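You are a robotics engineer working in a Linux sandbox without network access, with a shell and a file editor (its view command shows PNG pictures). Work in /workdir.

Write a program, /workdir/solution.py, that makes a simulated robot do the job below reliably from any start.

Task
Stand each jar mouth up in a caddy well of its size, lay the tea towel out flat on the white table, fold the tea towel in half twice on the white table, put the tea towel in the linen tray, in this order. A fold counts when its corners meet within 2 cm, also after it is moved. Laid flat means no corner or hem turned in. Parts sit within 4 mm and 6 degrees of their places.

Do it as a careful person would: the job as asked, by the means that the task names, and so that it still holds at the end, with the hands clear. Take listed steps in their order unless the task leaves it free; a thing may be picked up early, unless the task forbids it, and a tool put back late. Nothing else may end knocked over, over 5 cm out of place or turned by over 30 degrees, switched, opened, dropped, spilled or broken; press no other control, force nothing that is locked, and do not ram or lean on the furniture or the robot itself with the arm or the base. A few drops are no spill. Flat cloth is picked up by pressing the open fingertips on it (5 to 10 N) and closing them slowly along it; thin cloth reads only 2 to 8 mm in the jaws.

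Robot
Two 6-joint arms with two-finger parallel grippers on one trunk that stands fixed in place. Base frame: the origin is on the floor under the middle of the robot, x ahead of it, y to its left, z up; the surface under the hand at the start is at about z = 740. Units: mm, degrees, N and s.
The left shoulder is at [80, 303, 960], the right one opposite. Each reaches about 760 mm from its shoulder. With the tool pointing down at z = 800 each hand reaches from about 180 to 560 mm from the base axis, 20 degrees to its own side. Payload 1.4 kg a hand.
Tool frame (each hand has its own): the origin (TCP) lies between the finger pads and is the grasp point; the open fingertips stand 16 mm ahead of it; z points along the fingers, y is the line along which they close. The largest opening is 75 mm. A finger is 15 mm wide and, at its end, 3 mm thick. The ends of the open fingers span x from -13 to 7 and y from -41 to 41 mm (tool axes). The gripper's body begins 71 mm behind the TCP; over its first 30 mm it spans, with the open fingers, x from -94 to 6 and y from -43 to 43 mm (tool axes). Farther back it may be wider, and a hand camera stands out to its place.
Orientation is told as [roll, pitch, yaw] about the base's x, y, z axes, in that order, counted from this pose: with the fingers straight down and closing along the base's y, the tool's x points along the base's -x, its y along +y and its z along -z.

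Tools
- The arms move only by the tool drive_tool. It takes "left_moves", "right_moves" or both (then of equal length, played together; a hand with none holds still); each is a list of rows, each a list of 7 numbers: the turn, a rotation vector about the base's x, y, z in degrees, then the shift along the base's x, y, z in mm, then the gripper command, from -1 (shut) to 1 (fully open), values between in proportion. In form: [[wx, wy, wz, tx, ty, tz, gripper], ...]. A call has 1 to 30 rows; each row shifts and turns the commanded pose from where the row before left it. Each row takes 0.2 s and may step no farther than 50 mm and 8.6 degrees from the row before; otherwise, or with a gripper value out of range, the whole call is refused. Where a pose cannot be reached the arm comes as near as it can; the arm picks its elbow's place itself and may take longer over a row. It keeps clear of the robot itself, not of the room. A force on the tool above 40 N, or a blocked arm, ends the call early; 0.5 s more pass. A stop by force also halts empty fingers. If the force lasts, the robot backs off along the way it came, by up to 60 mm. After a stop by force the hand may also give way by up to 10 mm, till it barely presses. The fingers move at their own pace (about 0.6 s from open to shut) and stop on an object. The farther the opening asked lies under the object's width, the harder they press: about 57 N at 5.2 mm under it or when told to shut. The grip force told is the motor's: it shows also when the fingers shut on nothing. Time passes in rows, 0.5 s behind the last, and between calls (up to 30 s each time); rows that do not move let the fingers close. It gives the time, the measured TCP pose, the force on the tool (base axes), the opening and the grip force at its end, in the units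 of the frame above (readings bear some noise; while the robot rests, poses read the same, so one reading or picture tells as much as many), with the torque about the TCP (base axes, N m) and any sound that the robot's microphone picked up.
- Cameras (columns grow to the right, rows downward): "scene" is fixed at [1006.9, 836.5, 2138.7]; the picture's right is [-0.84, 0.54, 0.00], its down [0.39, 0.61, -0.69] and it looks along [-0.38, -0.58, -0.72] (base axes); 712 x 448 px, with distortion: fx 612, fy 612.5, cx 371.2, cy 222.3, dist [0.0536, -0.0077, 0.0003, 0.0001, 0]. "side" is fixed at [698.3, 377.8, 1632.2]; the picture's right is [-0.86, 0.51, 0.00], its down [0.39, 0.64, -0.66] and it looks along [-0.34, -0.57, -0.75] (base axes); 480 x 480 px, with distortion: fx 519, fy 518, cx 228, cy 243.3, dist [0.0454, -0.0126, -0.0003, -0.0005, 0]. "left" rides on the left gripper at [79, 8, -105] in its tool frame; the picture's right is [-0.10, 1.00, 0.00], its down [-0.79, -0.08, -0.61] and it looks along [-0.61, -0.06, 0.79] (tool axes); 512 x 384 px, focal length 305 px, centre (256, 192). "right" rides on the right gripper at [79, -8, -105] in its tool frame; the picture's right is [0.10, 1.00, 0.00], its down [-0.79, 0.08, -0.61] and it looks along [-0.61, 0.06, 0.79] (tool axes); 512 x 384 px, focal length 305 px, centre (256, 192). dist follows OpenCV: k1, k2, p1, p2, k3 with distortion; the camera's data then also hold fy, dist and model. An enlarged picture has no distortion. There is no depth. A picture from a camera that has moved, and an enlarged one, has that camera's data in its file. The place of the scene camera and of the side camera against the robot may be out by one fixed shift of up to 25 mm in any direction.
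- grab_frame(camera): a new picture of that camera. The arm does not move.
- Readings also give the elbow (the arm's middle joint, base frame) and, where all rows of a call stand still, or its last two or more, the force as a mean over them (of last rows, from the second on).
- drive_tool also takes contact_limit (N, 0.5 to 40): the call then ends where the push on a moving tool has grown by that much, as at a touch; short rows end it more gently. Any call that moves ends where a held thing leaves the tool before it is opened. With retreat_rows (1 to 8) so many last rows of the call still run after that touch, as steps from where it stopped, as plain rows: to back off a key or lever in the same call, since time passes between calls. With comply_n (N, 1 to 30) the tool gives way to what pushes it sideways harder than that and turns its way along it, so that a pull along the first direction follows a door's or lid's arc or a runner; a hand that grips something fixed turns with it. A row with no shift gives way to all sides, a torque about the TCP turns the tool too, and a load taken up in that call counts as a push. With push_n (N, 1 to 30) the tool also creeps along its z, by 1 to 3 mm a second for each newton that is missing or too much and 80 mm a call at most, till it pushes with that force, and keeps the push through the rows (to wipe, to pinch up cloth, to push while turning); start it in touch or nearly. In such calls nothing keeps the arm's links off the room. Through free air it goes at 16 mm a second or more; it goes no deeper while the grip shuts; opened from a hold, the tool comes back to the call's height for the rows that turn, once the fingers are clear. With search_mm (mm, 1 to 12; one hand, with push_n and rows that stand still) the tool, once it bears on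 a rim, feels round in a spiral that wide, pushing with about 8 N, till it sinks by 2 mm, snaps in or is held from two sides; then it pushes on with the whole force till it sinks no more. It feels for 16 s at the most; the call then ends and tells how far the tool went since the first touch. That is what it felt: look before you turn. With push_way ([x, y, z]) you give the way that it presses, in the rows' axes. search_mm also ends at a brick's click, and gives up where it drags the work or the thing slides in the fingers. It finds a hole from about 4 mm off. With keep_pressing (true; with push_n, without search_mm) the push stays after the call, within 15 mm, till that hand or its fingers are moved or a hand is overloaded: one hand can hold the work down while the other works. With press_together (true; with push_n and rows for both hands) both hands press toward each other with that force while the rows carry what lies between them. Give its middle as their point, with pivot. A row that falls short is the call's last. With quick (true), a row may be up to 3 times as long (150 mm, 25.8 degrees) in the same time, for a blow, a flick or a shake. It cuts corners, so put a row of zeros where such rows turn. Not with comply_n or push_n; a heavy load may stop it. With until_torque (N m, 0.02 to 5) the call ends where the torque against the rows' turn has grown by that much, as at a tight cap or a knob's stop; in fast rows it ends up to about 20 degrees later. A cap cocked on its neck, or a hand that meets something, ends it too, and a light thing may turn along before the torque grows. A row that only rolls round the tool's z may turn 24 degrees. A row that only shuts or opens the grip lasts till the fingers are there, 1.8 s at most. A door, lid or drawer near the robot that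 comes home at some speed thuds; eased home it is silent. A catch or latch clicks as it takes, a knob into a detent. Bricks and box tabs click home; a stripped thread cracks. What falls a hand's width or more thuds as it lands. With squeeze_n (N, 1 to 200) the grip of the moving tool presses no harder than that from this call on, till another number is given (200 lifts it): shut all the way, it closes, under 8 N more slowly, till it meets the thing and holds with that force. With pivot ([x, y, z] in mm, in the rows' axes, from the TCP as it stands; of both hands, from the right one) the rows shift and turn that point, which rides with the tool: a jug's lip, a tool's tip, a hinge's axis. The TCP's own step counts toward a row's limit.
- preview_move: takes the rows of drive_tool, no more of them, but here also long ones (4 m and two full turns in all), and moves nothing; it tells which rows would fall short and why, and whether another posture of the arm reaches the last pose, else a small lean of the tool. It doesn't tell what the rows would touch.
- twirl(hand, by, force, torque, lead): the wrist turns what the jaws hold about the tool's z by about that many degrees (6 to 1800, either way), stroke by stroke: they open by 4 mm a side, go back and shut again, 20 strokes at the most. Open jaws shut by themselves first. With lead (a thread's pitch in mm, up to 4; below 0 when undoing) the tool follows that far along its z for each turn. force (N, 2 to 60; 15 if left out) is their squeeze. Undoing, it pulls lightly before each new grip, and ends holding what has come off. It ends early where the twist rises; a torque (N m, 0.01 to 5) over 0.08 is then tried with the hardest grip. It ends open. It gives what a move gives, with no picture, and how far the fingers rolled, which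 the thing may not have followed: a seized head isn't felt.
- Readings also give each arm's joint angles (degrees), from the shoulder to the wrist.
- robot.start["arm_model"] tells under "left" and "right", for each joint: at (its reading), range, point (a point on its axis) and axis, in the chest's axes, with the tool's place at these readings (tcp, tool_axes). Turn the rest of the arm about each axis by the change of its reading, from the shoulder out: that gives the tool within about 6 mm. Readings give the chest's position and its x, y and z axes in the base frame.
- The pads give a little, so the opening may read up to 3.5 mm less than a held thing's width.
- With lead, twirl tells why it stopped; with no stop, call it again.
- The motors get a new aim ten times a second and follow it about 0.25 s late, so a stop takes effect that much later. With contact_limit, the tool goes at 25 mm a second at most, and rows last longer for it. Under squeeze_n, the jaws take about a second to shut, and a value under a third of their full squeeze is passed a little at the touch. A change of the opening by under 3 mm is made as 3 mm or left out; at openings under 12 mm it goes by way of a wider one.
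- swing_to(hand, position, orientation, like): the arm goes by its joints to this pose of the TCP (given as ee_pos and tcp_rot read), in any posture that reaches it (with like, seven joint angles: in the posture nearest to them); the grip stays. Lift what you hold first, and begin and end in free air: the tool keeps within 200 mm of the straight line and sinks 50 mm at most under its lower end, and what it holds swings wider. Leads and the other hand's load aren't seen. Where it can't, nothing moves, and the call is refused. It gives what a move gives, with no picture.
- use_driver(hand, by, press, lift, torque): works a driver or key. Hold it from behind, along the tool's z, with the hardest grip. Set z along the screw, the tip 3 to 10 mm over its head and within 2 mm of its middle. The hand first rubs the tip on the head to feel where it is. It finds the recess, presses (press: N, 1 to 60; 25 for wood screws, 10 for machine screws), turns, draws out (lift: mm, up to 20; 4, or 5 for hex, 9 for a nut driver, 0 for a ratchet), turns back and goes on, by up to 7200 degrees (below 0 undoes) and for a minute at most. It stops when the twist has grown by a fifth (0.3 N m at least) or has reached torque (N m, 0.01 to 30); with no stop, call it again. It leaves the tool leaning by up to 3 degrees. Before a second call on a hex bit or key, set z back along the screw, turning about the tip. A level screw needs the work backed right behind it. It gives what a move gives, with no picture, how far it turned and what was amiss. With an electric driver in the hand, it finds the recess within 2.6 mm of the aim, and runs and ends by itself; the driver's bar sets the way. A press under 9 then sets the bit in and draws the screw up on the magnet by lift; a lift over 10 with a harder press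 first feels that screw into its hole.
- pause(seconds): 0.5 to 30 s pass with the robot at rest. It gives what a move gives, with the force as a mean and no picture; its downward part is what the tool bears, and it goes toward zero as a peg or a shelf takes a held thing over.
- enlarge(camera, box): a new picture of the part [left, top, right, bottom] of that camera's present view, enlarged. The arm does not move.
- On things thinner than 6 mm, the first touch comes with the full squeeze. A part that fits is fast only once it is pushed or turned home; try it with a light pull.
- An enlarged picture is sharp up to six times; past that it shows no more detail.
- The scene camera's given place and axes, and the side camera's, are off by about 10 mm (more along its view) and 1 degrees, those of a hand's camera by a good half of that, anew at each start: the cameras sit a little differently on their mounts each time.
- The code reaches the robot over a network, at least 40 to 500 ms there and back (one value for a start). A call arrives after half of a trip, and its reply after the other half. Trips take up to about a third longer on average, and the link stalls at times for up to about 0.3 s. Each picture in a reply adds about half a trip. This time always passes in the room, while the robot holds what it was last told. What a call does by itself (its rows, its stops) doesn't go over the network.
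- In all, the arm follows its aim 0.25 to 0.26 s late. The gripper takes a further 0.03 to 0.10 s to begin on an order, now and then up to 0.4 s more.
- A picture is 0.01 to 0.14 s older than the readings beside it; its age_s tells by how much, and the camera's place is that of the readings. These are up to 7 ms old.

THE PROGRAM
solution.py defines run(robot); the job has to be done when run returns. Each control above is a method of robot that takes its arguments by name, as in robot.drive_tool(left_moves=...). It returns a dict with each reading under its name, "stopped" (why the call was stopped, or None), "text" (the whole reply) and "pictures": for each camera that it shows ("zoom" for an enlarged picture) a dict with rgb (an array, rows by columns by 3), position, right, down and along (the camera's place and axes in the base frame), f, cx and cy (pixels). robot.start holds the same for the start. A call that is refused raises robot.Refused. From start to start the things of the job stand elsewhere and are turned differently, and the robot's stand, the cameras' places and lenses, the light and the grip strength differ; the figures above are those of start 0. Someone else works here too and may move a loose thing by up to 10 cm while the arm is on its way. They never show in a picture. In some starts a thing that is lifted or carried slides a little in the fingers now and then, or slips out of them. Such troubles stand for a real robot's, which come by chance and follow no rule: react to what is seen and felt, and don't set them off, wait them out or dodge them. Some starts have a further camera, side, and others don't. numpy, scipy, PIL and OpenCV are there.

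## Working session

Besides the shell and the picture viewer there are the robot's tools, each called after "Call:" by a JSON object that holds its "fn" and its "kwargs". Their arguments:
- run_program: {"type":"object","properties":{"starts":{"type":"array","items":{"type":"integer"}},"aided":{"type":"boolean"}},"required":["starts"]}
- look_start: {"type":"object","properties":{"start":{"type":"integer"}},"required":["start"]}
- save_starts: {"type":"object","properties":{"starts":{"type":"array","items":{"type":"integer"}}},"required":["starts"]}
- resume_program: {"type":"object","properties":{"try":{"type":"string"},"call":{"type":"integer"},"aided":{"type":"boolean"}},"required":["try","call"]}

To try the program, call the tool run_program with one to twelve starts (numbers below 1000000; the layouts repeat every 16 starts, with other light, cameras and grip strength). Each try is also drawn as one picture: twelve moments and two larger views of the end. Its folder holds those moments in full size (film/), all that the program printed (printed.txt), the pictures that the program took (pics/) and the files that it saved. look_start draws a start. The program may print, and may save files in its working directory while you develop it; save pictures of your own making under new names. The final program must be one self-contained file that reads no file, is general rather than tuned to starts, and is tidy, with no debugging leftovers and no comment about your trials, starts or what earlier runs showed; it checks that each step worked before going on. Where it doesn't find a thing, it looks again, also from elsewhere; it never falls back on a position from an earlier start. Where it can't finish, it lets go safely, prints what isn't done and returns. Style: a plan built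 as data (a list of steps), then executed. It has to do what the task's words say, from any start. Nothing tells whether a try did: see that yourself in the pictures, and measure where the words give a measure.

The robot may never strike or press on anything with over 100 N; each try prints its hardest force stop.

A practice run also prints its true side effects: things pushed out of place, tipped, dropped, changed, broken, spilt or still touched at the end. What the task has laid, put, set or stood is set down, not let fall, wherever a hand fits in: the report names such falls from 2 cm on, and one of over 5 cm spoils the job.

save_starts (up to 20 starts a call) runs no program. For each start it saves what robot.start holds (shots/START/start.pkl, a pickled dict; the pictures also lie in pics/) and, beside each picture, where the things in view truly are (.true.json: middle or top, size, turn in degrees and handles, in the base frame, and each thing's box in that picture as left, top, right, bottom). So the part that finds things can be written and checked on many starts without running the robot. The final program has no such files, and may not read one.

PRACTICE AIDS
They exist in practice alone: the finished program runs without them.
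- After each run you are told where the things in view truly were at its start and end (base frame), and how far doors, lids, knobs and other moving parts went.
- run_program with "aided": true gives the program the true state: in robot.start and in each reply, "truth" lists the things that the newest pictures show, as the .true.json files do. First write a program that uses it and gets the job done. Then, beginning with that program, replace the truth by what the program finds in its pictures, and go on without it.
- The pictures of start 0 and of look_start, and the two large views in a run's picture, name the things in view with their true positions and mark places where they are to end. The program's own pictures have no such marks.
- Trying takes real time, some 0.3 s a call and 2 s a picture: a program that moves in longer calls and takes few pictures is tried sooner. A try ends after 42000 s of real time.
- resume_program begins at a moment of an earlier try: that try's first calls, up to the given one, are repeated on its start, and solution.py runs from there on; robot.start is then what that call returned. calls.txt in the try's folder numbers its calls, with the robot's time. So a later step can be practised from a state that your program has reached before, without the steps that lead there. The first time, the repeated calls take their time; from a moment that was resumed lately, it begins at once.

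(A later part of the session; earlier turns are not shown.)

```bash
cd /workdir; cat > /tmp/e.py <<'E'
import sys; sys.path.insert(0,'/workdir/dev'); from ed import *
F='72_towel_haul.py'
between(F,'HOVER, NEAR, LOOSE_HOLD','def cheapest_sequence','''HOVER, NEAR, LOOSE_HOLD = 70.0, 20.0, 20.0
HAND_ANGLES = [np.arange(-75, 76, 15) * DEG, np.arange(-70, 91, 10) * DEG, np.arange(-60, 61, 15) * DEG]
SUBSTEPS, TOP = 6, 4


@dataclass
class Pinch:
    """How the fingers take up cloth and put it down.

    They come down this far open, with their middle `lead` outward of the point at which they meet,
    press with `force`, the outer finger lower by the angle `cant`, and stay open by `bulk` at least
    when they have caught enough. `strictness` tells how much the direction in which they close
    matters, `firmness` how much their slant does and `within` how much the place does. They draw the
    cloth over the table by `drag` and let go at the height `drop`.
    """
    opening: float
    lead: float
    strictness: float
    within: float
    drop: float
    drag: float = 70.0
    force: float = 4.0
    bulk: float = 1.4
    cant: float = 0.0
    firmness: float = 1.0


CORNER_PINCH = Pinch(opening=50, lead=25, strictness=3, within=6, drop=28)
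TIP_PINCH = Pinch(opening=54, lead=27, strictness=0.5, within=10, drop=28)
TOP_LAYER_PINCH = Pinch(opening=42, lead=0, strictness=3, within=4, drop=25)
MIDDLE_PINCH = Pinch(opening=42, lead=0, strictness=6, within=2.5, drop=13, drag=120, force=7)
DOUBLE_CORNER_PINCH = Pinch(opening=64, lead=32, strictness=6, within=3, drop=20, force=6, bulk=1, cant=3.2 * DEG)
CREASE_PINCH = Pinch(opening=72, lead=0, strictness=12, within=2.5, drop=10, drag=140, force=8)
HOOK = Pinch(opening=46, lead=0, strictness=12, within=1.5, drop=14, cant=58 * DEG, firmness=15)
RESTING_TOUCH = Pinch(opening=14, lead=0, strictness=0.1, within=15, drop=0, force=2)
TOWING_PINCH = Pinch(opening=54, lead=27, strictness=6, within=4, drop=16, force=8, bulk=3)


@dataclass
class Pull:
    """What one hand does with the towel.

    The fingers meet at the first point of the track, let go at its last point and then move on by
    `sweep`. `outward` is the heading of the line of the fingers that is wanted at each point, and
    `flips` are the ways round that the hand may be. By `mark` its camera checks the first point.
    """
    arm: Arm
    kind: Pinch
    track: np.ndarray
    outward: np.ndarray
    sweep: np.ndarray
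    mark: Patch | None = None
    flips: tuple = (0.0, np.pi)

    def attitude(self, outward, flip, twist, lean, cant):
        wanted = turn_about(2, outward + np.pi / 2 + twist) @ turn_about(0, self.kind.cant) @ turn_about(2, flip)
        return wanted @ turn_about(0, cant) @ attitude(0, lean)


''')
between(F,'class Haul:',None,'''class Haul:
    """One or two hands pinch the towel, take it along their tracks and let go of it.

    A hand's path has a station every SUBSTEPS: over the first point of its track, at each point,
    at the end of the sweep and over that.
    """

    def __init__(self, station, *pulls):
        self.station, self.rig, self.room = station, station.rig, station.room
        self.pulls, self.arms = {pull.arm: pull for pull in pulls}, [pull.arm for pull in pulls]
        self.paths, costs = {}, {}
        for pull in pulls * len(pulls):
            costs[pull.arm], self.paths[pull.arm] = self.steer(pull)
            self.cost = sum(costs.values())
            if self.cost > 1e3 or len(self.paths) == len(pulls) and self.mutual_gap > 20:
                return
        self.cost += 1e3 * (self.mutual_gap < 8)

    def gap(self, arm, joints, other, index):
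        return gap_between(arm, joints, other, self.paths[other][index], [self.pulls[a].kind.opening for a in (arm, other)])

    @property
    def mutual_gap(self):
        arm, other = self.arms[0], self.arms[-1]
        return np.inf if arm is other else self.gap(arm, self.paths[arm], other, slice(None)).min()

    def steer(self, pull):
        """The cost and the joint path of the best attitudes of a hand along its track."""
        arm, other, kind = pull.arm, self.rig.other(pull.arm), pull.kind
        spot, beyond = pull.track[0] + kind.lead * heading(pull.outward[0]), pull.track[-1] + pull.sweep
        tips = np.vstack([spot + HOVER * UP, spot, pull.track[1:], beyond, beyond + HOVER * UP])
        outwards, axes, costs = np.pad(pull.outward, (1, 2), mode="edge"), [np.array(pull.flips), *HAND_ANGLES], []
        flip, twist, lean, cant = np.meshgrid(*axes, indexing="ij")
        for index, (tip, outward) in enumerate(zip(tips, outwards)):
            joints = arm.reach_tip(tip, pull.attitude(outward, flip, twist, lean, cant))
            margin = 6 + 2 * arm.slack(joints) / DEG
            usable = (margin > 6) & ((index != 1) | (cant == 0))
            for opening in np.linspace(kind.opening, 0, 4 if index == 1 else 1):
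                margin[usable] = np.minimum(margin[usable], self.room.clearance(arm, joints[usable], opening) - 4)
            usable &= margin > 0
            if not usable.any():
                return np.inf, None
            if other in self.paths:
                gaps = self.gap(arm, joints[usable], other, index * SUBSTEPS)
                margin[usable] = np.minimum(margin[usable], np.maximum(gaps - 14, (gaps - 14) / 6))
            posture = kind.strictness * twist ** 2 + kind.firmness * (cant ** 2 + 0.3 * lean ** 2)
            posture *= 3 if index in (1, len(tips) - 3) else 0.3
            costs.append(np.where(usable, 3 * np.exp(-np.maximum(margin, -20) / 7) + posture, 1e4))
        cost, angles = cheapest_sequence(costs, axes, 2.0)
        stations = np.arange(len(tips)) * SUBSTEPS
        steps = resample(np.column_stack([tips, outwards, angles]), stations, np.arange(stations[-1] + 1))
        path = arm.reach_tip(steps[:, :3], pull.attitude(*steps[:, 3:].T))
        is_sound = (arm.slack(path).min() > -2.5 * DEG and abs(np.diff(path, axis=0)).max() < 20 * DEG
                    and self.room.clearance(arm, path, kind.opening).min() > 2)
        return cost + 1e3 * (not is_sound), path

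    def posture(self, arm, station, shift=0.0):
        """An arm's posture at a station of its path, with the hand shifted."""
        return arm.shift_tip(self.paths[arm][station * SUBSTEPS - (station < 0)], shift)

    @property
    def turn(self):
        """The angle by which the haul turns the towel."""
        one, *others = self.pulls.values()
        headings = bearing(one.track - others[0].track) if others else one.outward
        return headings[-1] - headings[0]

    def hover(self, arms):
        for arm in arms:
            arm.opening = self.pulls[arm].kind.opening
            self.station.travel(arm, self.paths[arm][0], rest=2)

    def sight(self, arm):
        """Shifts a hand's path by as much as its camera shows the cloth to lie off."""
        if self.pulls[arm].mark:
            match, shift = self.pulls[arm].mark.locate(self.station.look(self.station.cameras[arm.name]))
            self.paths[arm] = arm.shift_tip(self.paths[arm], shift * (match > 0.6))

    def approach(self, towel):
        station = self.station
        station.park(*[arm for arm in station.arms if arm not in self.arms] or self.arms[1:])
        self.hover(self.arms)
        if any(map(towel.has_moved, station.watch(surroundings(towel.outline, 60)))):
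            raise Trouble("the tea towel has been moved")
        for arm in self.arms:
            self.sight(arm)

    def press(self, arms, force):
        """Presses open fingertips on their spots; those that come down beside them try again."""
        shifts = {arm: np.zeros(3) for arm in arms}
        for attempt in range(4):
            self.rig.follow({arm: straight(arm, arm.joints, self.posture(arm, 1, shift + NEAR * UP))
                             for arm, shift in shifts.items()}, speed=0.4, rest=0)
            self.rig.follow({arm: [self.posture(arm, 1, shift - 3 * UP)] for arm, shift in shifts.items()},
                            speed=0.15, press=force, rest=2)
            misses = {arm: at_height(arm.tip - arm.tip_at(self.posture(arm, 1)), 0.0) for arm in shifts}
            shifts = {arm: shifts[arm] - 0.8 * miss for arm, miss in misses.items()
                      if norm(miss) > self.pulls[arm].kind.within + attempt}
            if not shifts:
                return

    def shut(self, aims, opening=0.0):
        """Closes jaws at some aims, going on when the gathering cloth is taken for a slip."""
        for _ in range(3):
            with suppress(Slip):
                self.rig.send({arm: [aim] * 2 for arm, aim in aims.items()}, [opening] * 2)
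                return

    def lift(self, arms, height):
        with suppress(Slip):
            self.rig.follow({arm: [arm.shift_tip(arm.joints, height * UP)] for arm in arms}, rest=2)

    def gather(self, arms, kind):
        """Closes pressed fingers slowly along the cloth, keeping up the push."""
        aims = {}
        for arm in arms:
            tool = arm.pose[1]
            line = at_height(tool[:, 1], 0.0) * (tool[:, 1] @ heading(self.pulls[arm].outward[0]))
            canted = arm.reach_tip(arm.tip, tilted(0.6 * kind.cant * line) @ tool)
            aims[arm] = arm.aim + np.outer(np.linspace(0.3, 1, 5), arm.shift_tip(canted, -kind.lead * line) - arm.joints)
        with suppress(Slip):
            self.rig.send(aims, np.linspace(kind.opening, LOOSE_HOLD, 5))
        for opening in (LOOSE_HOLD, 0.0):
            self.shut({arm: aim[-1] for arm, aim in aims.items()}, opening)

    def pinch(self, arms):
        """Takes up the cloth, trying again and harder where the fingers catch too little."""
        kind = self.pulls[arms[0]].kind
        for attempt in range(4):
            self.press(arms, kind.force + 1.5 * attempt)
            self.gather(arms, kind)
            self.lift(arms, 10)
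            arms = [arm for arm in arms if arm.width < kind.bulk]
            if not arms:
                return
            self.rig.follow({arm: [self.posture(arm, 1, NEAR * UP)] for arm in arms}, speed=0.3)
            self.rig.set_jaws(dict.fromkeys(arms, kind.opening))
        raise Trouble("the fingers do not catch the towel")

    def advance(self, first, last, speed=0.6):
        """Follows a part of the paths; cloth that slips from one hand in the air is still laid down by the other."""
        parts = {arm: path[first:last + 1] for arm, path in self.paths.items()}
        try:
            self.rig.follow(parts, speed, rest=2)
        except Slip:
            reached = first + sum(norm(part - arm.joints) for arm, part in parts.items()).argmin()
            if reached < 2.5 * SUBSTEPS:
                raise
            self.advance(reached, last, speed)

    def span(self, index):
        return norm(np.subtract(*(arm.tip_at(path[index]) for arm, path in self.paths.items())))

    def stretch(self, first, last):
        """Parts the hands along their paths till the cloth holds them back, and keeps them that far apart."""
        one, two = self.arms
        steps = int(np.clip(np.ceil((self.span(last) - self.span(first)) / 35), 1, last - first))
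        for index in np.linspace(first, last, steps + 1)[1:].round().astype(int):
            self.advance(index, index, speed=0.3)
            if self.span(index) - norm(one.tip - two.tip) > 22:
                break
        inward = unit(two.tip - one.tip) * max(self.span(last) - norm(one.tip - two.tip), 0) / 2
        for arm, shift in ((one, inward), (two, -inward)):
            self.paths[arm][last:] = arm.shift_tip(self.paths[arm][last:], shift)

    def carry(self):
        first, top = 2 * SUBSTEPS, (TOP + 1) * SUBSTEPS
        if len(self.arms) == 2:
            self.advance(first, top)
            first = top + SUBSTEPS
            self.stretch(top, first)
        self.advance(first, -2 * SUBSTEPS - 1)
        self.rig.settle({arm: self.posture(arm, -2) for arm in self.arms}, within=6, tries=1)

    def release(self, arms, opening=None):
        self.rig.set_jaws({arm: opening or self.pulls[arm].kind.opening for arm in arms})
        self.rig.follow({arm: self.paths[arm][-2 * SUBSTEPS:] for arm in arms}, speed=0.35)

    def run(self, towel):
        self.approach(towel)
        self.pinch(self.arms)
        self.carry()
        self.release(self.arms)


class Hooking(Haul):
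    """The second hand lifts a corner of the towel, so that the first can put a finger under all layers,
    run it along the edge and shut on it there."""

    def run(self, towel):
        hook, helper = self.arms
        self.approach(towel)
        self.pinch([helper])
        for first, last, speed in ((2, 3, 0.4), (3, 6, 0.2)):
            self.advance(first * SUBSTEPS, last * SUBSTEPS, speed)
            self.rig.settle({hook: self.posture(hook, last)}, within=HOOK.within, tries=3)
        across = hook.pose[1][:, 1]
        onto_lower_finger = self.posture(hook, 6, -0.3 * HOOK.opening * np.sign(across[2]) * across)
        with suppress(Slip):
            self.rig.follow({hook: [onto_lower_finger]}, speed=0.15, opening=4.0)
        self.shut({hook: hook.aim})
        self.rig.follow({helper: self.paths[helper][6 * SUBSTEPS:-2 * SUBSTEPS]}, speed=0.3)
        self.release([helper])
        if hook.width < HOOK.bulk:
            raise Trouble("the finger does not get under the towel")


class Doubling(Haul):
    """Lifts the halved towel by its middle line. A pinch at its open side would take the top layer alone,
    so the first hand hooks it there; the second then pinches the crease."""

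    def __init__(self, station, hook, pinch, hooking):
        self.hooking = Hooking(station, *hooking)
        self.cost = self.hooking.cost
        if self.cost < 1e3:
            super().__init__(station, hook, pinch)
            self.cost += self.hooking.cost

    def gather(self, arms, kind):
        """The stiff crease is pushed up into an arch, and that is gripped clear of the table."""
        (arm,) = arms
        with suppress(Slip):
            self.rig.send({arm: [arm.aim] * 5}, np.linspace(kind.opening, kind.opening / 2, 5))
        raised = arm.shift_tip(arm.joints, 10 * UP)
        with suppress(Slip):
            self.rig.follow({arm: [(arm.joints + raised) / 2]})
            self.rig.settle({arm: raised}, within=3, tries=3)
        self.shut({arm: arm.aim})

    def run(self, towel):
        hook, helper = self.arms
        self.hooking.run(towel)
        self.hover([helper])
        self.sight(helper)
        self.pinch([helper])
        self.carry()
        self.release([hook], 14.0)
        self.release([helper])


class Slide(Haul):
    """Fingertips that rest on the towel move all its layers over the table together."""

    def run(self, towel):
        self.approach(towel)
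        self.press(self.arms, RESTING_TOUCH.force)
        self.rig.follow({arm: path[SUBSTEPS:-2 * SUBSTEPS] for arm, path in self.paths.items()},
                        speed=0.4, press=RESTING_TOUCH.force, rest=2, sliding=True)
        self.rig.follow({arm: arm.shift_tip(np.tile(arm.joints, (3, 1)), np.outer([15, 40, HOVER], UP))
                         for arm in self.arms}, speed=0.4)


@dataclass
class Option:
    """A haul that is not worked out yet, with a rough cost."""
    cost: float
    pulls: list
    make: Callable = Haul


def best_haul(station, options, enough=3):
    """The best of the first few options that the arms can carry out."""
    found = []
    for option in sorted(options, key=lambda option: option.cost):
        haul = option.make(station, *option.pulls)
        if haul.cost < 1e3:
            found.append((option.cost + haul.cost, haul))
        if len(found) == enough:
            break
    return min(found, key=lambda pair: pair[0], default=(0, None))[1]


''')
F='74_towel_steps.py'
sub(F,('HEM_GATHERED, HEM_GAIN, COMB = 48.0, 22.0, (30.0, 12.0)\n','''HOOK_ABOVE = np.array([25, 21, 20, 25, 27, 27, 25, 18, 10, 6, 4])
HOOK_AHEAD = np.array([0, 0, 0, 0, 0, 0, 3, 12, 17, 20, 20])
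'''),
('def laying_pulls(arms, grips, outwards, along, track, way, span=None):','def laying_pulls(arms, kind, grips, outwards, along, track, way, span=None):'),
('[Pull(arm, track + line * np.where','[Pull(arm, kind, track + line * np.where'),
('laying_pulls(arms, grips, outwards, along, track, way, span)\n','laying_pulls(arms, kind, grips, outwards, along, track, way, span)\n'),
('options.append((working_cost(room, arms, grips) + placing + crossing, pulls, kind, bool(span)))','options.append(Option(working_cost(room, arms, grips) + placing + crossing, pulls))'),
('replace(PEELING_PINCH if','replace(TOP_LAYER_PINCH if'),('PEELING_PINCH if peeling else TIP_PINCH','TOP_LAYER_PINCH if peeling else TIP_PINCH'),
('Pull(arm, track, bearing(spokes[0])','Pull(arm, RESTING_TOUCH, track, bearing(spokes[0])'),
('options.append((placing + crossing + working_cost(room, station.arms, tracks).max(), pulls, RESTING_TOUCH))','options.append(Option(placing + crossing + working_cost(room, station.arms, tracks).max(), pulls, Slide))'),
('key=lambda option: option[0])[:60]','key=lambda option: option.cost)[:60]'),
('Pull(arm, curve(shares)','Pull(arm, TOWING_PINCH, curve(shares)'),('options.append((cost, [pull], TOWING_PINCH))','options.append(Option(cost, [pull]))'),
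)
between(F,'def towing_cost','def best_places','')
between(F,'def folds(','def slides(','''def middle_lines(corners):
    """The shorter middle line of an oblong, either way round: its ends, its direction and the size of the half."""
    sides = side_lengths(corners)
    for side in np.argsort(sides)[:2]:
        first, second, third, fourth = np.roll(corners, -side, axis=0)
        ends = np.array([first + fourth, second + third]) / 2
        yield ends, unit(ends[1] - ends[0]), (sides[side], sides[side - 1] / 2)


def halvings(station, towel):
    """Ways to halve the flat towel: lifted by its middle line and pulled taut, it hangs and lies down folded."""
    options, pale = [], towel.pale_way()
    for ends, along, size in middle_lines(towel.corners):
        inwards, across = np.array([along, -along]), left_of(along)
        for option in lays(station, ends + 18 * inwards + CREASE_ROLL * across, [across] * 2, along, size, MIDDLE_PINCH, size[0] - 14):
            for pull, end, inward in zip(option.pulls, ends, inwards):
                pull.mark = Patch(at_height(end - 5 * CHECK * across, CLOTH_Z), np.array([across, inward]), pale, (5 * CHECK, 26))
            options.append(option)
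    return options


def hook_pull(pull, pinch):
    """A pull made over for a hook, which stays ahead of the other hand by the cloth that that one has gathered."""
    line, way = at_height(pull.track - pinch.track, 0.0), unit(at_height(pull.sweep + pinch.sweep, 0.0))
    track = pull.track + np.outer(HOOK_ABOVE, UP) + np.outer(HOOK_AHEAD, way)
    track[:2, 2] = TABLE_Z + np.array([27, 35])
    return Pull(pull.arm, HOOK, track, np.unwrap(bearing(line)), 45 * unit(line[-1]) + 8 * UP)


def hooking_pulls(hook, helper, mark):
    """The pulls that bring a hook to the start of its own, from the corner that a mark counts from."""
    corner, (along, inward) = at_height(mark.corner, TABLE_Z), mark.hems
    axes, entry = np.array([along, inward, UP]), (corner - hook.track[0]) @ along + 70
    plough = [(0, 0, 0), (entry, -70, 30), (entry, -62, 3), (entry, 10, 3), (0.6 * entry, 6, 2), (0, 0, 0), (0, 0, 0)]
    peel = [(15, 52, 0), (15, 48, 12), *[(23, 30, 55)] * 3, (21, 30, 45), (17, 36, DOUBLE_CORNER_PINCH.drop)]
    outward = np.full(len(peel), bearing(-inward))
    return [Pull(hook.arm, HOOK, hook.track[0] + plough @ axes, outward, 0 * UP, mark, hook.flips),
            Pull(helper, DOUBLE_CORNER_PINCH, corner + peel @ axes, outward, 12 * UP - 10 * along, replace(mark, spot=(26, 26)))]


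def doublings(station, towel, closed_side):
    """Ways to fold the halved towel again by its middle line."""
    options, pale = [], towel.pale_way()
    for ends, along, size in middle_lines(towel.corners):
        order = np.argsort(ends @ closed_side)
        edge, inward, across = ends[order[0]], unit(np.diff(ends[order], axis=0)[0]), left_of(along)
        grips = ends + np.outer(np.array([18, 42])[order] * [1, -1], along) + DOUBLING_ROLL * across
        for option in lays(station, grips, [across] * 2, along, size, CREASE_PINCH, size[0] - 38):
            for from_corner, flip in itertools.product((across, -across), (0, np.pi)):
                mark = Patch(at_height(edge - 4 * CHECK * from_corner, CLOTH_Z + 3), np.array([from_corner, inward]), pale, (4 * CHECK, 26))
                pinch = replace(option.pulls[order[1]], mark=replace(mark, spot=(4 * CHECK, 140)))
                hook = replace(hook_pull(option.pulls[order[0]], pinch), flips=(flip,))
                options.append(Option(option.cost, [hook, pinch, hooking_pulls(hook, pinch.arm, mark)], Doubling))
    return options


''')
sub(F,('GRIP_ALONG, GRIP_INWARD, CREASE_ROLL, SLIDE_LAG = 31.0, 13.0, 2.5, 7 * DEG','GRIP_ALONG, GRIP_INWARD, CREASE_ROLL, DOUBLING_ROLL, SLIDE_LAG = 31.0, 13.0, 2.5, 0.0, 7 * DEG'))
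E
python3 /tmp/e.py; sed -n 130,142p src/10_arm.py; cat dev/tw.py | cut -c1-250; cat dev/harness.py | cut -c1-200
```

```text
                         np.arctan2(local[..., 1, 0], local[..., 1, 1])], axis=-1)

    def reach_tip(self, tip, tool):
        """Joint angles that bring the point between the fingertips to `tip`."""
        return self.inverse(tip - tool @ FINGERTIP, tool)

    def shift_tip(self, q, shift):
        """Postures like q with the fingertips shifted; the hand leans over where the joints would run out."""
        leans = np.outer(np.arange(0, 40, 2), [1, -1]).reshape(-1, *[1] * q.ndim) * DEG
        postures = self.reach_tip(self.tip_at(q) + shift, self.forward(q + leans * np.eye(6)[3])[1])
        slack = np.minimum(self.slack(postures), np.minimum(self.slack(q), 0) - DEG)
        return np.take_along_axis(postures, slack.argmax(axis=0)[None, ..., None], axis=0)[0]

def towel_truth(st,robot):
    t=robot.known['tea towel']; f=truth_map(st,robot)
    return np.array([f(c) for c in t['own_corners']])
def draw_towel(st,tw,name,true=None,haul=None):
    g=Grid(tw.middle,280,1.25); im=np.dstack([g.merge(tw.views,CLOTH_Z,lambda c:c[...,k]) for k in (2,1,0)])
    im=np.ascontiguousarray(np.clip(im*1.1,0,255).astype(np.uint8)); P=lambda p:tuple(g.to_cells(p).round().astype(int).tolist())
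    for p in tw.outline: cv2.circle(im,P(p),0,(0,255,255),1)
    for a,b,al in [(h.start,h.end,h.alignment) for h in tw.hems()]:
        cv2.line(im,P(a),P(b),(0,200,0) if al>.4 else (0,0,255),1); cv2.putText(im,'%.0f %.2f'%(norm(b-a),al),P((a+b)/2-left_of(unit(b-a))*25-[40,0,0]),0,.45,(0,0,0),1)
    if true is not None:
        for k,c in enumerate(true): cv2.circle(im,P(c),3,(255,0,255),-1); cv2.putText(im,'%d:%.0f'%(k,c[2]-740),P(c),0,.45,(255,0,255),1)
    if haul:
        for p in haul.pulls: u=p.arm.pose[1][:,1]*haul.kind.opening/2; s=p.track[0]+haul.kind.lead*heading(p.outward[0]); cv2.line(im,P(s-u),P(s+u),(0,100,255),3); cv2.line(im,P(p.track[0]),P(p.track[-1]),(0,100,255),1)
    cv2.imwrite(name,im)
def show_haul(h):
    return 'c%.1f gap%.0f '%(h.cost,min(h.mutual_gap,999))+' '.join('%s %s>%s'%(p.arm.name[0],p.track[0,:2].astype(int),p.track[-1,:2].astype(int)) for p in h.pulls)
def trace_see(robot,st):
    def seen(tw,*a,**k):
        c=towel_truth(st,robot); tw.tag='t%03d'%robot.n; draw_towel(st,tw,tw.tag+'.png',c); q=tw.corners; st.last_towel=tw
        return tw.tag,'area %.2f seen %.2f'%(tw.area/TOWEL_AREA,tw.share_seen),'sides',norm(np.roll(q,-1,0)-q).round(),'true',norm(np.roll(c,-1,0)-c).round(),(c[:,2]-740).round(),'err',norm(q[:,None,:2]-c[:,:2]).min(0).round(),robot.known['tea towel'
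    trace('see_towel',seen)
def restore(robot,path):
    import types
    m=types.ModuleType('sol'); sys.modules['sol']=m; m.__dict__.update({k:v for k,v in globals().items() if isinstance(v,type)})
    st,known=pickle.load(open(path,'rb')); st.rig.robot=robot; robot.known={**known,**robot.known}; return st
def film_hauls(robot,st,name='hauls.png'):
    """hand pictures after pinch, carry, release of each haul; also saves the state"""
    rows=[]
    def shots(h): return [cv2.resize(st.look(st.cameras[a.name]).rgb[0:280,86:426,::-1],(262,216)) if a in h.paths else np.zeros((216,262,3),np.uint8) for a in st.arms]
    def out():
        cv2.imwrite(name,np.vstack([np.hstack(r+[0*r[0]]*(6-len(r))) for r in rows]))
    def pinched(r,h):
        rows.append(shots(h)); out(); draw_towel(st,st.last_towel,st.last_towel.tag+'h.png',towel_truth(st,robot),h); return show_haul(h),[(p.arm.width,p.arm.grip_force,(p.arm.tip-p.track[0]).round()) for p in h.pulls]
    def carried(r,h):
        rows[-1]+=shots(h); out(); return [(p.arm.width,(p.arm.tip-p.track[-1]).round()) for p in h.pulls],towel_truth(st,robot).round().astype(int).tolist()
    def released(r,h):
        rows[-1]+=shots(h); out(); return towel_truth(st,robot).round().astype(int).tolist(),robot.known['tea towel'].get('lies_open')
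    trace('pinch',pinched,Haul); trace('carry',carried,Haul); trace('release',released,Haul)
    trace('follow',lambda r,rig,paths,*a,**k:[(a.name[0],(a.tip-a.tip_at(p[-1])).round(1),float(a.force[2])) for a,p in paths.items()] if k.get('press') else ...,Rig)
    trace('send',lambda r,rig,aims,op=None:... if op is None else [(a.name[0],a.width,a.grip_force) for a in aims],Rig)
    trace('advance',lambda r,h,a,b,*s,**k:(round(h.span(b)),round(norm(st.arms[0].tip-st.arms[1].tip)),[x.width for x in st.arms]) if len(h.paths)>1 and a==b else ...,Haul)
def slow_film(robot,st,h,name,cam='scene'):
    """runs a haul point by point with a picture from a fixed camera at each"""
    pts=np.vstack([p.track for p in h.pulls]+[st.last_towel.outline]); ims=[]
    def shot():
        v=st.look(st.cameras[cam],surroundings(pts,25)); a=list(h.paths)[0]; w=st.look(st.cameras[a.name])
        im=np.zeros((640,400,3),np.uint8); k=min(400/v.rgb.shape[1],340/v.rgb.shape[0]); x=cv2.resize(v.rgb,None,fx=k,fy=k,interpolation=cv2.INTER_AREA); im[:x.shape[0],:x.shape[1]]=x[:340,:400]; im[340:]=cv2.resize(w.rgb,(400,300))
        ims.append(im[...,::-1]); r=ims+[0*im]*(-len(ims)%4); cv2.imwrite(name,np.vstack([np.hstack(r[i:i+4]) for i in range(0,len(r),4)])); say('   ',a.tip.round(),towel_truth(st,robot).round().astype(int).tolist())
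    h.approach(); h.pinch(); n=len(h.pulls[0].track); last=SUBSTEPS+1
    for k in ([2,3,4,5,6,7] if n==7 else [2,3,5,8,9,11]):
        h.advance(last+1,k*SUBSTEPS); last=k*SUBSTEPS; shot()
    h.rig.set_jaws(dict.fromkeys(h.paths,h.kind.opening)); shot(); h.release(); shot()
import sys,os,time,pickle,traceback,resource
np.set_printoptions(precision=2,suppress=True,linewidth=200)
class Spy:
    def __init__(s,robot):
        s.robot=robot; s.start=robot.start; s.Refused=robot.Refused; s.t0=time.time(); s.n=0; s.time=0; s.truth=robot.start.get('truth'); s.known={t['name']:t for t in s.truth or []}
        s.f=open('log.pk','wb'); s.note('start',{},robot.start)
    def note(s,name,k,r):
        r=dict(r); r['pictures']={c:dict(p,rgb=cv2.imencode('.png',p['rgb'],[cv2.IMWRITE_PNG_COMPRESSION,1])[1]) for c,p in r.get('pictures',{}).items()}
        pickle.dump((name,k,r),s.f); s.f.flush()
    def __getattr__(s,name):
        def call(**k):
            r=getattr(s.robot,name)(**k); s.n+=1; s.time=r.get('time',s.time); s.truth=r.get('truth') or s.truth; s.last=r; s.known.update({t['name']:t for t in s.truth or []})
            s.note(name,k,r); return r
        return call
    def thing(s,n): return [t for t in s.truth or [] if n in t['name']]
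def say(*a):
    print('[%d %.0fs r%.0f c%.0f]'%(SPY.n,SPY.time,time.time()-SPY.t0,time.process_time()),*a,flush=True)
def startno(): return int(os.getcwd().split('start')[-1].split('_')[0])
def trace(name,show=lambda r,*a,**k:r,owner=None):
    f=getattr(owner,name) if owner else globals()[name]
    def g(*a,**k):
        try: r=f(*a,**k)
        except Trouble as e: say(name,'TROUBLE',e); raise
        t=show(r,*a,**k)
        if t is not ...: say(name,t)
        return r
    if owner: setattr(owner,name,g)
    else: globals()[name]=g
real_run=globals().get('run')
def run(robot):
    global SPY
    SPY=Spy(robot); sys.stdout=open('out.txt','w')
    try: experiment(SPY)
    except Exception: print(traceback.format_exc())
    say('END maxrss',resource.getrusage(resource.RUSAGE_SELF).ru_maxrss//1024)
def dump(obj,name):
    import types
    m=types.ModuleType('sol'); sys.modules['sol']=m
    for k,v in list(globals().items()):
        if isinstance(v,type) and v.__module__ in('<run_path>','__main__','sol'): v.__module__='sol'; setattr(m,k,v)
    pickle.dump(obj,open(name,'wb'))
def save(st,name):
    r=st.rig.robot; st.rig.robot=None; t=st.__dict__.pop('last_towel',None); dump((st,SPY.known),name+'.pk'); st.rig.robot=r; st.last_towel=t; say('SAVED',name,'after call',SPY.n)
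```

```bash
cd /workdir; python3 build.py; nproc; cat > dev/t52.py <<'E'
import sys,pickle,time,numpy as np; sys.path.insert(0,'/workdir/dev'); import sol; from sol import *
from multiprocessing import Pool
sys.modules['__main__'].__dict__.update({k:v for k,v in sol.__dict__.items() if isinstance(v,type)})
np.set_printoptions(precision=1,suppress=True,linewidth=200,legacy='1.25')
st,known=pickle.load(open('/workdir/runs/026_start1/t325.pk','rb'))
class T:
    def __init__(s,x,y,f):
        o=heading(f*DEG); l=left_of(o); s.corners=np.array([x,y,740.])+np.array([96*o-156*l,96*o+156*l,-96*o+156*l,-96*o-156*l]); s.closed=-o
    def pale_way(s): return np.array([1.,1,0])
def job(a):
    t=T(*a); t0=time.time(); opts=sorted(doublings(st,t,t.closed),key=lambda o:o.cost); out=[]
    for o in opts[:20]:
        h=o.make(st,*o.pulls)
        if h.cost<1e3:
            k,p,(pl,pe)=o.pulls; cam=h.arms[0].forward(h.paths[k.arm][6])[1][:,0]; cor=unit(pe.track[0]-k.track[0]); way=unit(at_height(p.track[-1]-p.track[4],0.)); first=left_of(unit(p.track[0]-k.track[0]))
            lead=np.sign(left_of(unit(p.track[-1]-k.track[-1]))@way)*first
            out.append((o.cost+h.cost,'%.0f+%.0f+%.0f %s corner%+.0f cam%+.0f peeled %s way%.0f'%(o.cost,h.hooking.cost,h.cost-h.hooking.cost,k.arm.name[0],cor[0],np.sign(cam@cor),'leads' if lead@cor>0 else 'trails',bearing(way)/DEG)))
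    return a,round(opts[0].cost,1),round(time.time()-t0),[x[1] for x in sorted(out)[:3]]
if __name__=='__main__':
    print(st.room.caddy.place,st.room.tray.place)
    for r in Pool(4).imap(job,[(x,y,f) for x,y in eval(sys.argv[1]) for f in eval(sys.argv[2])]): print(r,flush=True)
E
cd dev; OMP_NUM_THREADS=1 python3 t52.py "[(450,0),(400,0),(500,0)]" "[210,240,270,300]"
```

```text
2974 lines
2
[553.7 414.7  -0.3] [ 448.9 -353.2    0. ]
((450, 0, 210), 97.9, 45, ['100+12+9 r corner-0 cam+1 peeled trails way-48', '98+12+11 r corner-0 cam+1 peeled trails way-38', '103+12+10 r corner-0 cam+1 peeled trails way-38'])
((450, 0, 240), 80.3, 42, ['80+17+9 r corner+1 cam+1 peeled leads way-38', '82+17+7 r corner+1 cam+1 peeled leads way-48', '80+21+9 r corner-1 cam-1 peeled trails way-38'])
((450, 0, 270), 75.0, 39, ['75+26+9 r corner+1 cam-1 peeled leads way-38', '77+26+8 r corner+1 cam-1 peeled leads way-48', '80+26+7 r corner+1 cam-1 peeled leads way-38'])
((450, 0, 300), 79.6, 40, ['84+14+8 r corner-1 cam+1 peeled trails way-38', '82+14+11 r corner-1 cam+1 peeled trails way-38', '84+19+8 r corner+1 cam-1 peeled leads way-38'])
((400, 0, 210), 97.6, 34, ['99+38+20 r corner-0 cam-1 peeled trails way-48', '98+38+21 r corner-0 cam-1 peeled trails way-38', '102+38+20 r corner-0 cam-1 peeled trails way-38'])
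((400, 0, 240), 80.2, 31, [])
((400, 0, 270), 74.9, 43, ['75+17+9 r corner-1 cam+1 peeled trails way-38', '77+17+8 r corner-1 cam+1 peeled trails way-48', '80+17+7 r corner-1 cam+1 peeled trails way-38'])
((400, 0, 300), 79.5, 44, ['84+13+6 r corner-1 cam+1 peeled trails way-38', '82+13+9 r corner-1 cam+1 peeled trails way-38', '79+13+18 r corner-1 cam+1 peeled trails way42'])
((500, 0, 210), 98.5, 46, ['99+6+11 r corner-0 cam+1 peeled trails way-38', '100+6+11 r corner-0 cam+1 peeled trails way-48', '103+6+10 r corner-0 cam+1 peeled trails way-38'])
((500, 0, 240), 80.6, 39, ['82+4+9 r corner-1 cam+1 peeled trails way-48', '81+4+12 r corner-1 cam+1 peeled trails way-38', '85+4+10 r corner-1 cam+1 peeled trails way-38'])
((500, 0, 270), 75.3, 34, ['75+5+9 r corner-1 cam+1 peeled trails way-38', '77+5+7 r corner-1 cam+1 peeled trails way-48', '80+5+7 r corner-1 cam+1 peeled trails way-38'])
((500, 0, 300), 80.0, 27, ['84+24+10 r corner-1 cam+1 peeled trails way-38', '82+24+13 r corner-1 cam+1 peeled trails way-38', '80+24+21 r corner-1 cam+1 peeled trails way42'])
```

```bash
cd /workdir; sed -n 17,33p src/10_arm.py; sed -n 175,196p src/10_arm.py; cat > /tmp/t.py <<'E'
exec(open('/workdir/dev/t52.py').read().split("def job")[0])
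t=T(450,0,273)
for o in sorted(doublings(st,t,t.closed),key=lambda o:o.cost)[:4]:
    h=Hooking(st,*o.pulls[2]); a,b=h.arms
    print(o.pulls[2][1].track[0],o.pulls[0].flips,round(h.cost,1))
    if h.cost<1e5:
        print(' gap',gap_between(a,h.paths[a],b,h.paths[b],(46,64))[::6].round(),gap_between(a,h.paths[a],b,h.paths[b],(46,4))[::6].round())
        for m in h.arms: print('  ',m.name,(m.slack(h.paths[m])[::6]/DEG).round(),st.room.clearance(m,h.paths[m],46)[::6].round(),m.forward(h.paths[m][18])[1][:,2].round(2),m.forward(h.paths[m][18])[1][:,0].round(2))
E
cd dev; python3 /tmp/t.py
```

```text
CAMERA_MOUNT = {
    "left": (np.array([79.3, 7.9, -104.7]), from_rotvec(np.array([-28.45, -31.37, 91.73]) * DEG)),
    "right": (np.array([79.3, -7.9, -104.7]), from_rotvec(np.array([-30.55, -27.72, 81.1]) * DEG)),
}

# Balls (x, y, z, radius; tool axes) that cover the hand. A finger's y counts from its pad.
FINGER_BALLS = np.array([
    [-1, 1.5, 13, 3], [4, 2, 6, 3], [-11, 2, 5, 3], [2, 4, -12, 5], [-20, 4, -13, 5],
    [-1, 8, -34, 8], [-36, 8, -33, 8], [-6, 12, -58, 13], [-42, 12, -57, 13], [-80, 12, -61, 13]])
HAND_BALLS = np.array([
    [-20, -22, -85, 28], [-20, 22, -85, 28], [-68, -22, -85, 28], [-68, 22, -85, 28],
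    [-50, 0, -122, 42], [-44, 0, -166, 36], [-44, 0, -205, 38],
    [88, 0, -117, 27], [52, 0, -126, 12], [18, 0, -136, 12]])
LIMB_RADII = np.array([46, 46, 46, 46, 46, 46, 46, 66, 52, 50, 46])
FINGER_COUNT = 2 * len(FINGER_BALLS)
HAND_COUNT = FINGER_COUNT + len(HAND_BALLS)

        return position + tool @ place, tool @ axes

    def balls(self, q, opening):
        """Centres and radii of balls that cover the fingers, the hand and the arm, in this order."""
        points, axes, position, tool = self.chain(q)
        finger = FINGER_BALLS + [0, opening / 2, 0, 0]
        hand = np.vstack([finger, finger * [1, -1, 1, 1], HAND_BALLS])
        shoulder, elbow, wrist, hub = np.moveaxis(points[..., 1:5, :], -2, 0)
        crest = elbow + 55 * unit(np.cross(wrist - elbow, axes[..., 2, :]))
        limb = [hub - 65 * axes[..., 4, :]]
        limb += [wrist + t * (crest - wrist) for t in np.linspace(0, 1, 6)]
        limb += [elbow + t * (shoulder - elbow) for t in np.linspace(0, 0.6, 4)]
        centres = position[..., None, :] + hand[:, :3] @ np.swapaxes(tool, -1, -2)
        return (np.concatenate([centres, np.stack(limb, axis=-2)], axis=-2),
                np.concatenate([hand[:, 3], LIMB_RADII]))

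    def own_gap(self, centres, radii):
        """Distance from the hand to the arm's own shoulder."""
        return (norm(centres - self.base) - radii)[..., :HAND_COUNT].min(axis=-1) - 80


[594.3 -36.5 740. ] (0,) 23.8
 gap [56. 23. 55. 53. 26. 37. 45. 53. 61. 61.] [58. 25. 72. 65. 25. 51. 63. 53. 61. 61.]
   right [27. 27. 24. 34. 32. 27. 24. 24. 24. 24.] [89. 19. 34. 36. 21. 21. 19. 19. 19. 89.] [ 0.1  0.7 -0.7] [-1.   0.1 -0.1]
   left [18. 10. 30. 23. 21. 14. 22. 22. 15. 10.] [63. 18. 29. 62. 48. 47. 52. 27. 39. 61.] [ 0.4 -0.6 -0.7] [-0.9 -0.3 -0.2]
[594.3 -36.5 740. ] (3.141592653589793,) 47.8
 gap [43. 37. 61. 48. 32. 41. 61. 52. 61. 60.] [43. 37. 77. 64. 27. 41. 61. 52. 61. 60.]
   right [8. 4. 5. 8. 1. 2. 4. 4. 4. 8.] [47. 15. 22. 18. 18. 17. 15. 15. 15. 47.] [ 0.7  0.5 -0.5] [ 0.6 -0.8  0.1]
   left [33. 10. 30. 13. 26. 23. 22. 22. 15. 10.] [61. 18. 29. 60. 59. 62. 52. 27. 39. 61.] [ 0.4 -0.5 -0.8] [-0.9 -0.  -0.5]
[310.3 -51.4 740. ] (0,) 1006.7
 gap [42. 27. 44. 47. 26. 39. 45. 31. 43. 43.] [45. 27. 62. 64. 27. 51. 52. 38. 51. 51.]
   right [24. 24. 23. 38. 24. 24. 24. 24. 24. 24.] [89. 19. 30. 31. 22. 21. 19. 19. 19. 89.] [-0.   0.7 -0.7] [-1.  -0.1 -0. ]
   left [38. 24. 39. 50. 50. 62. 52. 36. 36. 24.] [37. 17. 32. 53. 20. 26. 47. 40. 36. 83.] [-0.1 -0.5 -0.9] [-1.   0.   0.1]
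[310.3 -51.4 740. ] (3.141592653589793,) 1086.0
 gap [ 11. -24.  36.  21.  -4. -15.   4.   9.  31.  20.] [ 10. -19.  46.  41.  -8. -11.   7.  25.  32.  15.]
   right [8. 4. 4. 4. 7. 4. 4. 4. 4. 8.] [47. 15. 48. 28. 18. 31. 15. 15. 15. 47.] [ 0.5  0.5 -0.7] [ 0.7 -0.7  0. ]
   left [28. 52. 39. 48. 18. 50. 38. 31. 25. 15.] [ 8. 10. 32. 63. 61. 53.  5.  4. 21. 19.] [-0.2 -0.5 -0.8] [-0.9 -0.1  0.3]
```

```bash
cd /workdir; cat >> /tmp/t.py <<'E'
o=sorted(doublings(st,t,t.closed),key=lambda o:o.cost)[2]; h=Hooking(st,*o.pulls[2])
for m in h.arms:
    p=h.paths[m]; print(m.name,(m.slack(p)/DEG).round().astype(int),st.room.clearance(m,p,h.pulls[m].kind.opening).round().astype(int),(abs(np.diff(p,axis=0)).max(1)/DEG).round().astype(int))
    print(np.round(m.forward(p[::6])[1][:,:,2],2).tolist())
E
cd dev; python3 /tmp/t.py | tail -8
```

```text
[310.3 -51.4 740. ] (3.141592653589793,) 1086.0
 gap [ 11. -24.  36.  21.  -4. -15.   4.   9.  31.  20.] [ 10. -19.  46.  41.  -8. -11.   7.  25.  32.  15.]
   right [8. 4. 4. 4. 7. 4. 4. 4. 4. 8.] [47. 15. 48. 28. 18. 31. 15. 15. 15. 47.] [ 0.5  0.5 -0.7] [ 0.7 -0.7  0. ]
   left [28. 52. 39. 48. 18. 50. 38. 31. 25. 15.] [ 8. 10. 32. 63. 61. 53.  5.  4. 21. 19.] [-0.2 -0.5 -0.8] [-0.9 -0.1  0.3]
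right [24 24 24 24 24 24 24 24 23 23 23 23 23 26 28 31 33 36 38 36 33 31 29 26 24 24 24 24 24 24 24 24 24 24 24 24 24 24 24 24 24 24 24 24 24 24 24 24 24 24 24 24 24 24 24] [89 77 65 54 42 30 19 24 29 34 33 31 30 30 30 30 30 30 31 34 32 29 27 24 22 22 21 21 21 21 21 20 20 20 19 19 19 19 19 19 19 19 19 19 19 19 19 19 19 30 42 54 65 77 89] [2 2 2 2 2 2 5 4 4 4 3 4 2 2 2 2 3 3 2 3 3 3 4 4 2 2 2 2 2 2 3 3 3 3 3 3 0 0 0 0 0 0 0 0 0 0 0 0 2 2 2 2 2 2]
[[-0.04, 0.85, -0.53], [-0.04, 0.85, -0.53], [-0.04, 0.85, -0.53], [-0.04, 0.68, -0.73], [-0.04, 0.85, -0.53], [-0.04, 0.85, -0.53], [-0.04, 0.85, -0.53], [-0.04, 0.85, -0.53], [-0.04, 0.85, -0.53], [-0.04, 0.85, -0.53]]
left [38 36 34 32 30 27 24 28 31 33 35 37 39 41 43 44 46 48 50 53 52 52 51 51 50 52 54 56 58 60 62 60 59 57 55 54 52 49 47 44 41 39 36 36 36 36 36 36 36 34 32 30 28 26 24] [37 30 24 19 17 17 17 21 24 28 29 29 30 36 41 45 47 50 53 47 41 35 30 25 20 21 21 22 24 25 26 30 33 37 40 44 47 47 46 45 43 41 38 40 40 38 37 36 36 41 47 55 64 73 83] [3 3 3 4 4 4 5 4 4 3 3 3 2 2 2 2 2 2 6 6 6 6 6 6 4 4 4 4 4 4 2 2 2 2 2 2 3 3 3 3 3 3 0 0 0 0 0 0 2 2 2 2 2 2]
[[0.01, -0.2, -0.98], [-0.0, 0.06, -1.0], [-0.16, -0.21, -0.96], [-0.15, -0.45, -0.88], [0.03, -0.67, -0.75], [0.02, -0.45, -0.89], [-0.15, -0.45, -0.88], [-0.16, -0.21, -0.96], [-0.16, -0.21, -0.96], [-0.16, -0.21, -0.96]]
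```

```bash
cd /workdir; cat > /tmp/e.py <<'E'
import sys; sys.path.insert(0,'/workdir/dev'); from ed import *
F='72_towel_haul.py'
between(F,'    def sight(self, arm):','    def approach(','''    def sight(self, arm):
        """How far the cloth lies from where a hand expects it, as far as its camera can tell."""
        mark = self.pulls[arm].mark
        match, shift = mark.locate(self.station.look(self.station.cameras[arm.name])) if mark else (0, 0 * UP)
        return shift * (match > 0.6)

    def shift(self, arm, shift, first=0):
        self.paths[arm][first:] = arm.shift_tip(self.paths[arm][first:], shift)

''')
sub(F,('''        for arm in self.arms:
            self.sight(arm)
''','''        for arm in self.arms:
            self.shift(arm, self.sight(arm))
'''),
('''        for arm, shift in ((one, inward), (two, -inward)):
            self.paths[arm][last:] = arm.shift_tip(self.paths[arm][last:], shift)
''','''        self.shift(one, inward, last)
        self.shift(two, -inward, last)
'''),
('''        self.hooking.run(towel)
        self.hover([helper])
        self.sight(helper)
''','''        self.station.park(helper)
        self.hover([hook])
        self.hooking.shift(hook, self.sight(hook))
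        self.hooking.run(towel)
        self.hover([helper])
        self.shift(helper, self.sight(helper))
'''),
('bulk=1, cant=3.2 * DEG)','bulk=1, cant=3.2 * DEG, firmness=5)'))
F='74_towel_steps.py'
sub(F,('[(0, 0, 0), (entry, -70, 30), (entry, -62, 3)','[*[(entry, -70, 30)] * 2, (entry, -62, 3)'),
('outward, 0 * UP, mark, hook.flips)','outward, 0 * UP, flips=hook.flips)'),
('def hooking_pulls(hook, helper, mark):','def hooking_pulls(hook, helper):'),
('from the corner that a mark counts from."""\n    corner, (along, inward) = at_height(mark.corner, TABLE_Z), mark.hems','from the corner that its mark counts from."""\n    corner, (along, inward) = at_height(hook.mark.corner, TABLE_Z), hook.mark.hems'),
('replace(mark, spot=(26, 26)))]','replace(hook.mark, spot=(26, 26)))]'),
('pinch), flips=(flip,))','pinch), mark=mark, flips=(flip,))'),('hooking_pulls(hook, pinch.arm, mark)','hooking_pulls(hook, pinch.arm)'),
('''        ends = placed([(front - 15, 0), (15 - front, 0)])
        if kind is not MIDDLE_PINCH and (size[0] > size[1] or len(arms) == 1):
''','''        ends = placed([(front - 15, 0), (15 - front, 0)])
        if kind not in (MIDDLE_PINCH, CREASE_PINCH) and (size[0] > size[1] or len(arms) == 1):
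'''))
E
python3 /tmp/e.py; python3 build.py; cd dev; python3 /tmp/t.py | cut -c1-250; sed -i 's/Pool(4)/Pool(2)/; s/opts\[:20\]/opts[:12]/' t52.py;  OMP_NUM_THREADS=1 python3 t52.py "[(450,0),(400,0),(500,0)]" "[210,240,270,300]"
```

```text
2980 lines
[594.3 -36.5 740. ] (0,) 30.4
 gap [39. 15. 39. 39. 23. 26. 37. 28. 41. 41.] [54. 33. 48. 60. 22. 40. 37. 28. 41. 41.]
   right [24. 24. 24. 24. 45. 27. 27. 27. 24. 24.] [79. 34. 34. 15. 21. 21. 19. 19. 19. 89.] [ 0.1  0.8 -0.5] [-1.   0.1 -0.1]
   left [12. 10. 15. 21.  9. 24. 24. 26. 32. 28.] [62. 18. 30. 67. 58. 69. 59. 37. 45. 78.] [ 0.7 -0.1 -0.8] [-0.8 -0.2 -0.6]
[594.3 -36.5 740. ] (3.141592653589793,) 64.6
 gap [32. 14. 42. 39. 21. 40. 60. 26. 31. 37.] [47. 27. 51. 42. 21. 40. 60. 26. 31. 37.]
   right [4. 2. 6. 8. 1. 2. 4. 4. 4. 4.] [82. 28. 24. 18. 18. 17. 15. 15. 15. 32.] [ 0.7  0.5 -0.5] [ 0.6 -0.8  0.1]
   left [15. 10. 15. 25. 13. 13. 13. 26. 21. 13.] [64. 18. 30. 70. 60. 60. 57. 37. 49. 69.] [ 0.6 -0.3 -0.8] [-0.8  0.  -0.6]
[310.3 -51.4 740. ] (0,) 7.1
 gap [51. 51. 49. 38. 28. 50. 49. 69. 60. 50.] [51. 51. 58. 57. 36. 68. 61. 80. 72. 50.]
   right [23. 23. 23. 38. 24. 24. 24. 24. 24. 24.] [91. 30. 30. 31. 22. 21. 19. 19. 19. 89.] [-0.   0.7 -0.7] [-1.  -0.1 -0. ]
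   left [ 4.  4. 14. 14. 18. 13. 15.  3. 16. 16.] [19. 17. 33. 41. 19. 34. 39. 18. 25. 34.] [-0.   0.1 -1. ] [ 0.9  0.3 -0. ]
[310.3 -51.4 740. ] (3.141592653589793,) 1116.2
 gap [ 38.  21.  42.  21.  -4. -17.  18.  15.  33.  20.] [ 51.  22.  51.  41.  -8. -16.  18.  13.  31.  15.]
   right [5. 1. 4. 4. 7. 4. 4. 4. 4. 8.] [62. 23. 48. 28. 18. 31. 15. 15. 15. 47.] [ 0.5  0.5 -0.7] [ 0.7 -0.7  0. ]
   left [49. 19. 48. 48. 18. 62. 31. 39. 28. 15.] [44. 23. 32. 63. 61. 26. 15.  7. 17. 19.] [-0.2 -0.5 -0.8] [-0.9 -0.1  0.3]
right [23 23 23 23 23 23 23 23 23 23 23 23 23 26 28 31 33 36 38 36 33 31 29 26 24 24 24 24 24 24 24 24 24 24 24 24 24 24 24 24 24 24 24 24 24 24 24 24 24 24 24 24 24 24 24] [91 87 76 65 53 42 30 30 30 30 30 30 30 30 30 30 30 30 31 34 32 29 27 24 22 2
[[-0.04, 0.85, -0.53], [-0.04, 0.85, -0.53], [-0.04, 0.85, -0.53], [-0.04, 0.68, -0.73], [-0.04, 0.85, -0.53], [-0.04, 0.85, -0.53], [-0.04, 0.85, -0.53], [-0.04, 0.85, -0.53], [-0.04, 0.85, -0.53], [-0.04, 0.85, -0.53]]
left [ 4  4  4  4  4  4  4  6  8 10 11 13 14 14 14 14 14 14 14 15 15 16 16 17 18 17 16 16 15 14 13 14 14 14 14 14 15 13 11  9  7  5  3  5  8 10 12 14 16 16 16 16 16 16 16] [19 19 19 18 17 17 17 21 23 25 27 29 30 31 32 34 35 37 38 35 32 29 26 22 19 21
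[[0.17, 0.06, -0.98], [0.17, 0.06, -0.98], [-0.02, 0.05, -1.0], [-0.02, 0.05, -1.0], [0.23, -0.14, -0.96], [0.06, -0.19, -0.98], [-0.02, 0.05, -1.0], [0.17, 0.06, -0.98], [-0.02, 0.05, -1.0], [-0.02, 0.05, -1.0]]
[553.7 414.7  -0.3] [ 448.9 -353.2    0. ]
((450, 0, 210), 36.6, 12, ['37+35+28 r corner-0 cam-1 peeled trails way-8', '37+35+47 r corner-0 cam-1 peeled trails way2', '38+35+53 r corner-0 cam-1 peeled trails way2'])
((450, 0, 240), 17.8, 14, ['18+18+5 r corner-1 cam+1 peeled trails way2', '18+18+5 r corner-1 cam+1 peeled trails way-8', '19+18+9 r corner-1 cam+1 peeled trails way2'])
((450, 0, 270), 11.4, 17, ['11+8+5 r corner-1 cam+1 peeled trails way2', '12+8+5 r corner-1 cam+1 peeled trails way2', '12+8+9 r corner-1 cam+1 peeled trails way12'])
((450, 0, 300), 17.2, 14, ['17+14+8 r corner-1 cam+1 peeled trails way2', '18+14+7 r corner-1 cam+1 peeled trails way2', '18+14+11 r corner-1 cam+1 peeled trails way12'])
((400, 0, 210), 36.2, 4, [])
((400, 0, 240), 17.8, 12, ['18+28+6 r corner+1 cam-1 peeled leads way2', '18+28+5 r corner+1 cam-1 peeled leads way-8', '19+28+9 r corner+1 cam-1 peeled leads way2'])
((400, 0, 270), 11.4, 14, ['11+20+5 r corner-1 cam+1 peeled trails way2', '12+20+5 r corner-1 cam+1 peeled trails way2', '12+20+9 r corner-1 cam+1 peeled trails way12'])
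((400, 0, 300), 17.0, 15, ['17+10+6 r corner-1 cam+1 peeled trails way2', '18+10+6 r corner-1 cam+1 peeled trails way2', '18+10+9 r corner-1 cam+1 peeled trails way12'])
((500, 0, 210), 37.1, 16, ['37+16+7 r corner-0 cam+1 peeled trails way-8', '37+16+8 r corner-0 cam+1 peeled trails way2', '38+16+11 r corner-0 cam+1 peeled trails way2'])
((500, 0, 240), 18.1, 14, ['19+10+8 r corner-1 cam+1 peeled trails way-8', '18+10+9 r corner-1 cam+1 peeled trails way2', '19+10+12 r corner-1 cam+1 peeled trails way2'])
((500, 0, 270), 11.7, 11, ['12+8+5 r corner-1 cam+1 peeled trails way2', '12+8+5 r corner-1 cam+1 peeled trails way2', '13+8+9 r corner-1 cam+1 peeled trails way12'])
((500, 0, 300), 17.5, 11, ['18+24+9 r corner-1 cam+1 peeled trails way2', '18+24+9 r corner-1 cam+1 peeled trails way2', '18+24+13 r corner-1 cam+1 peeled trails way12'])
```

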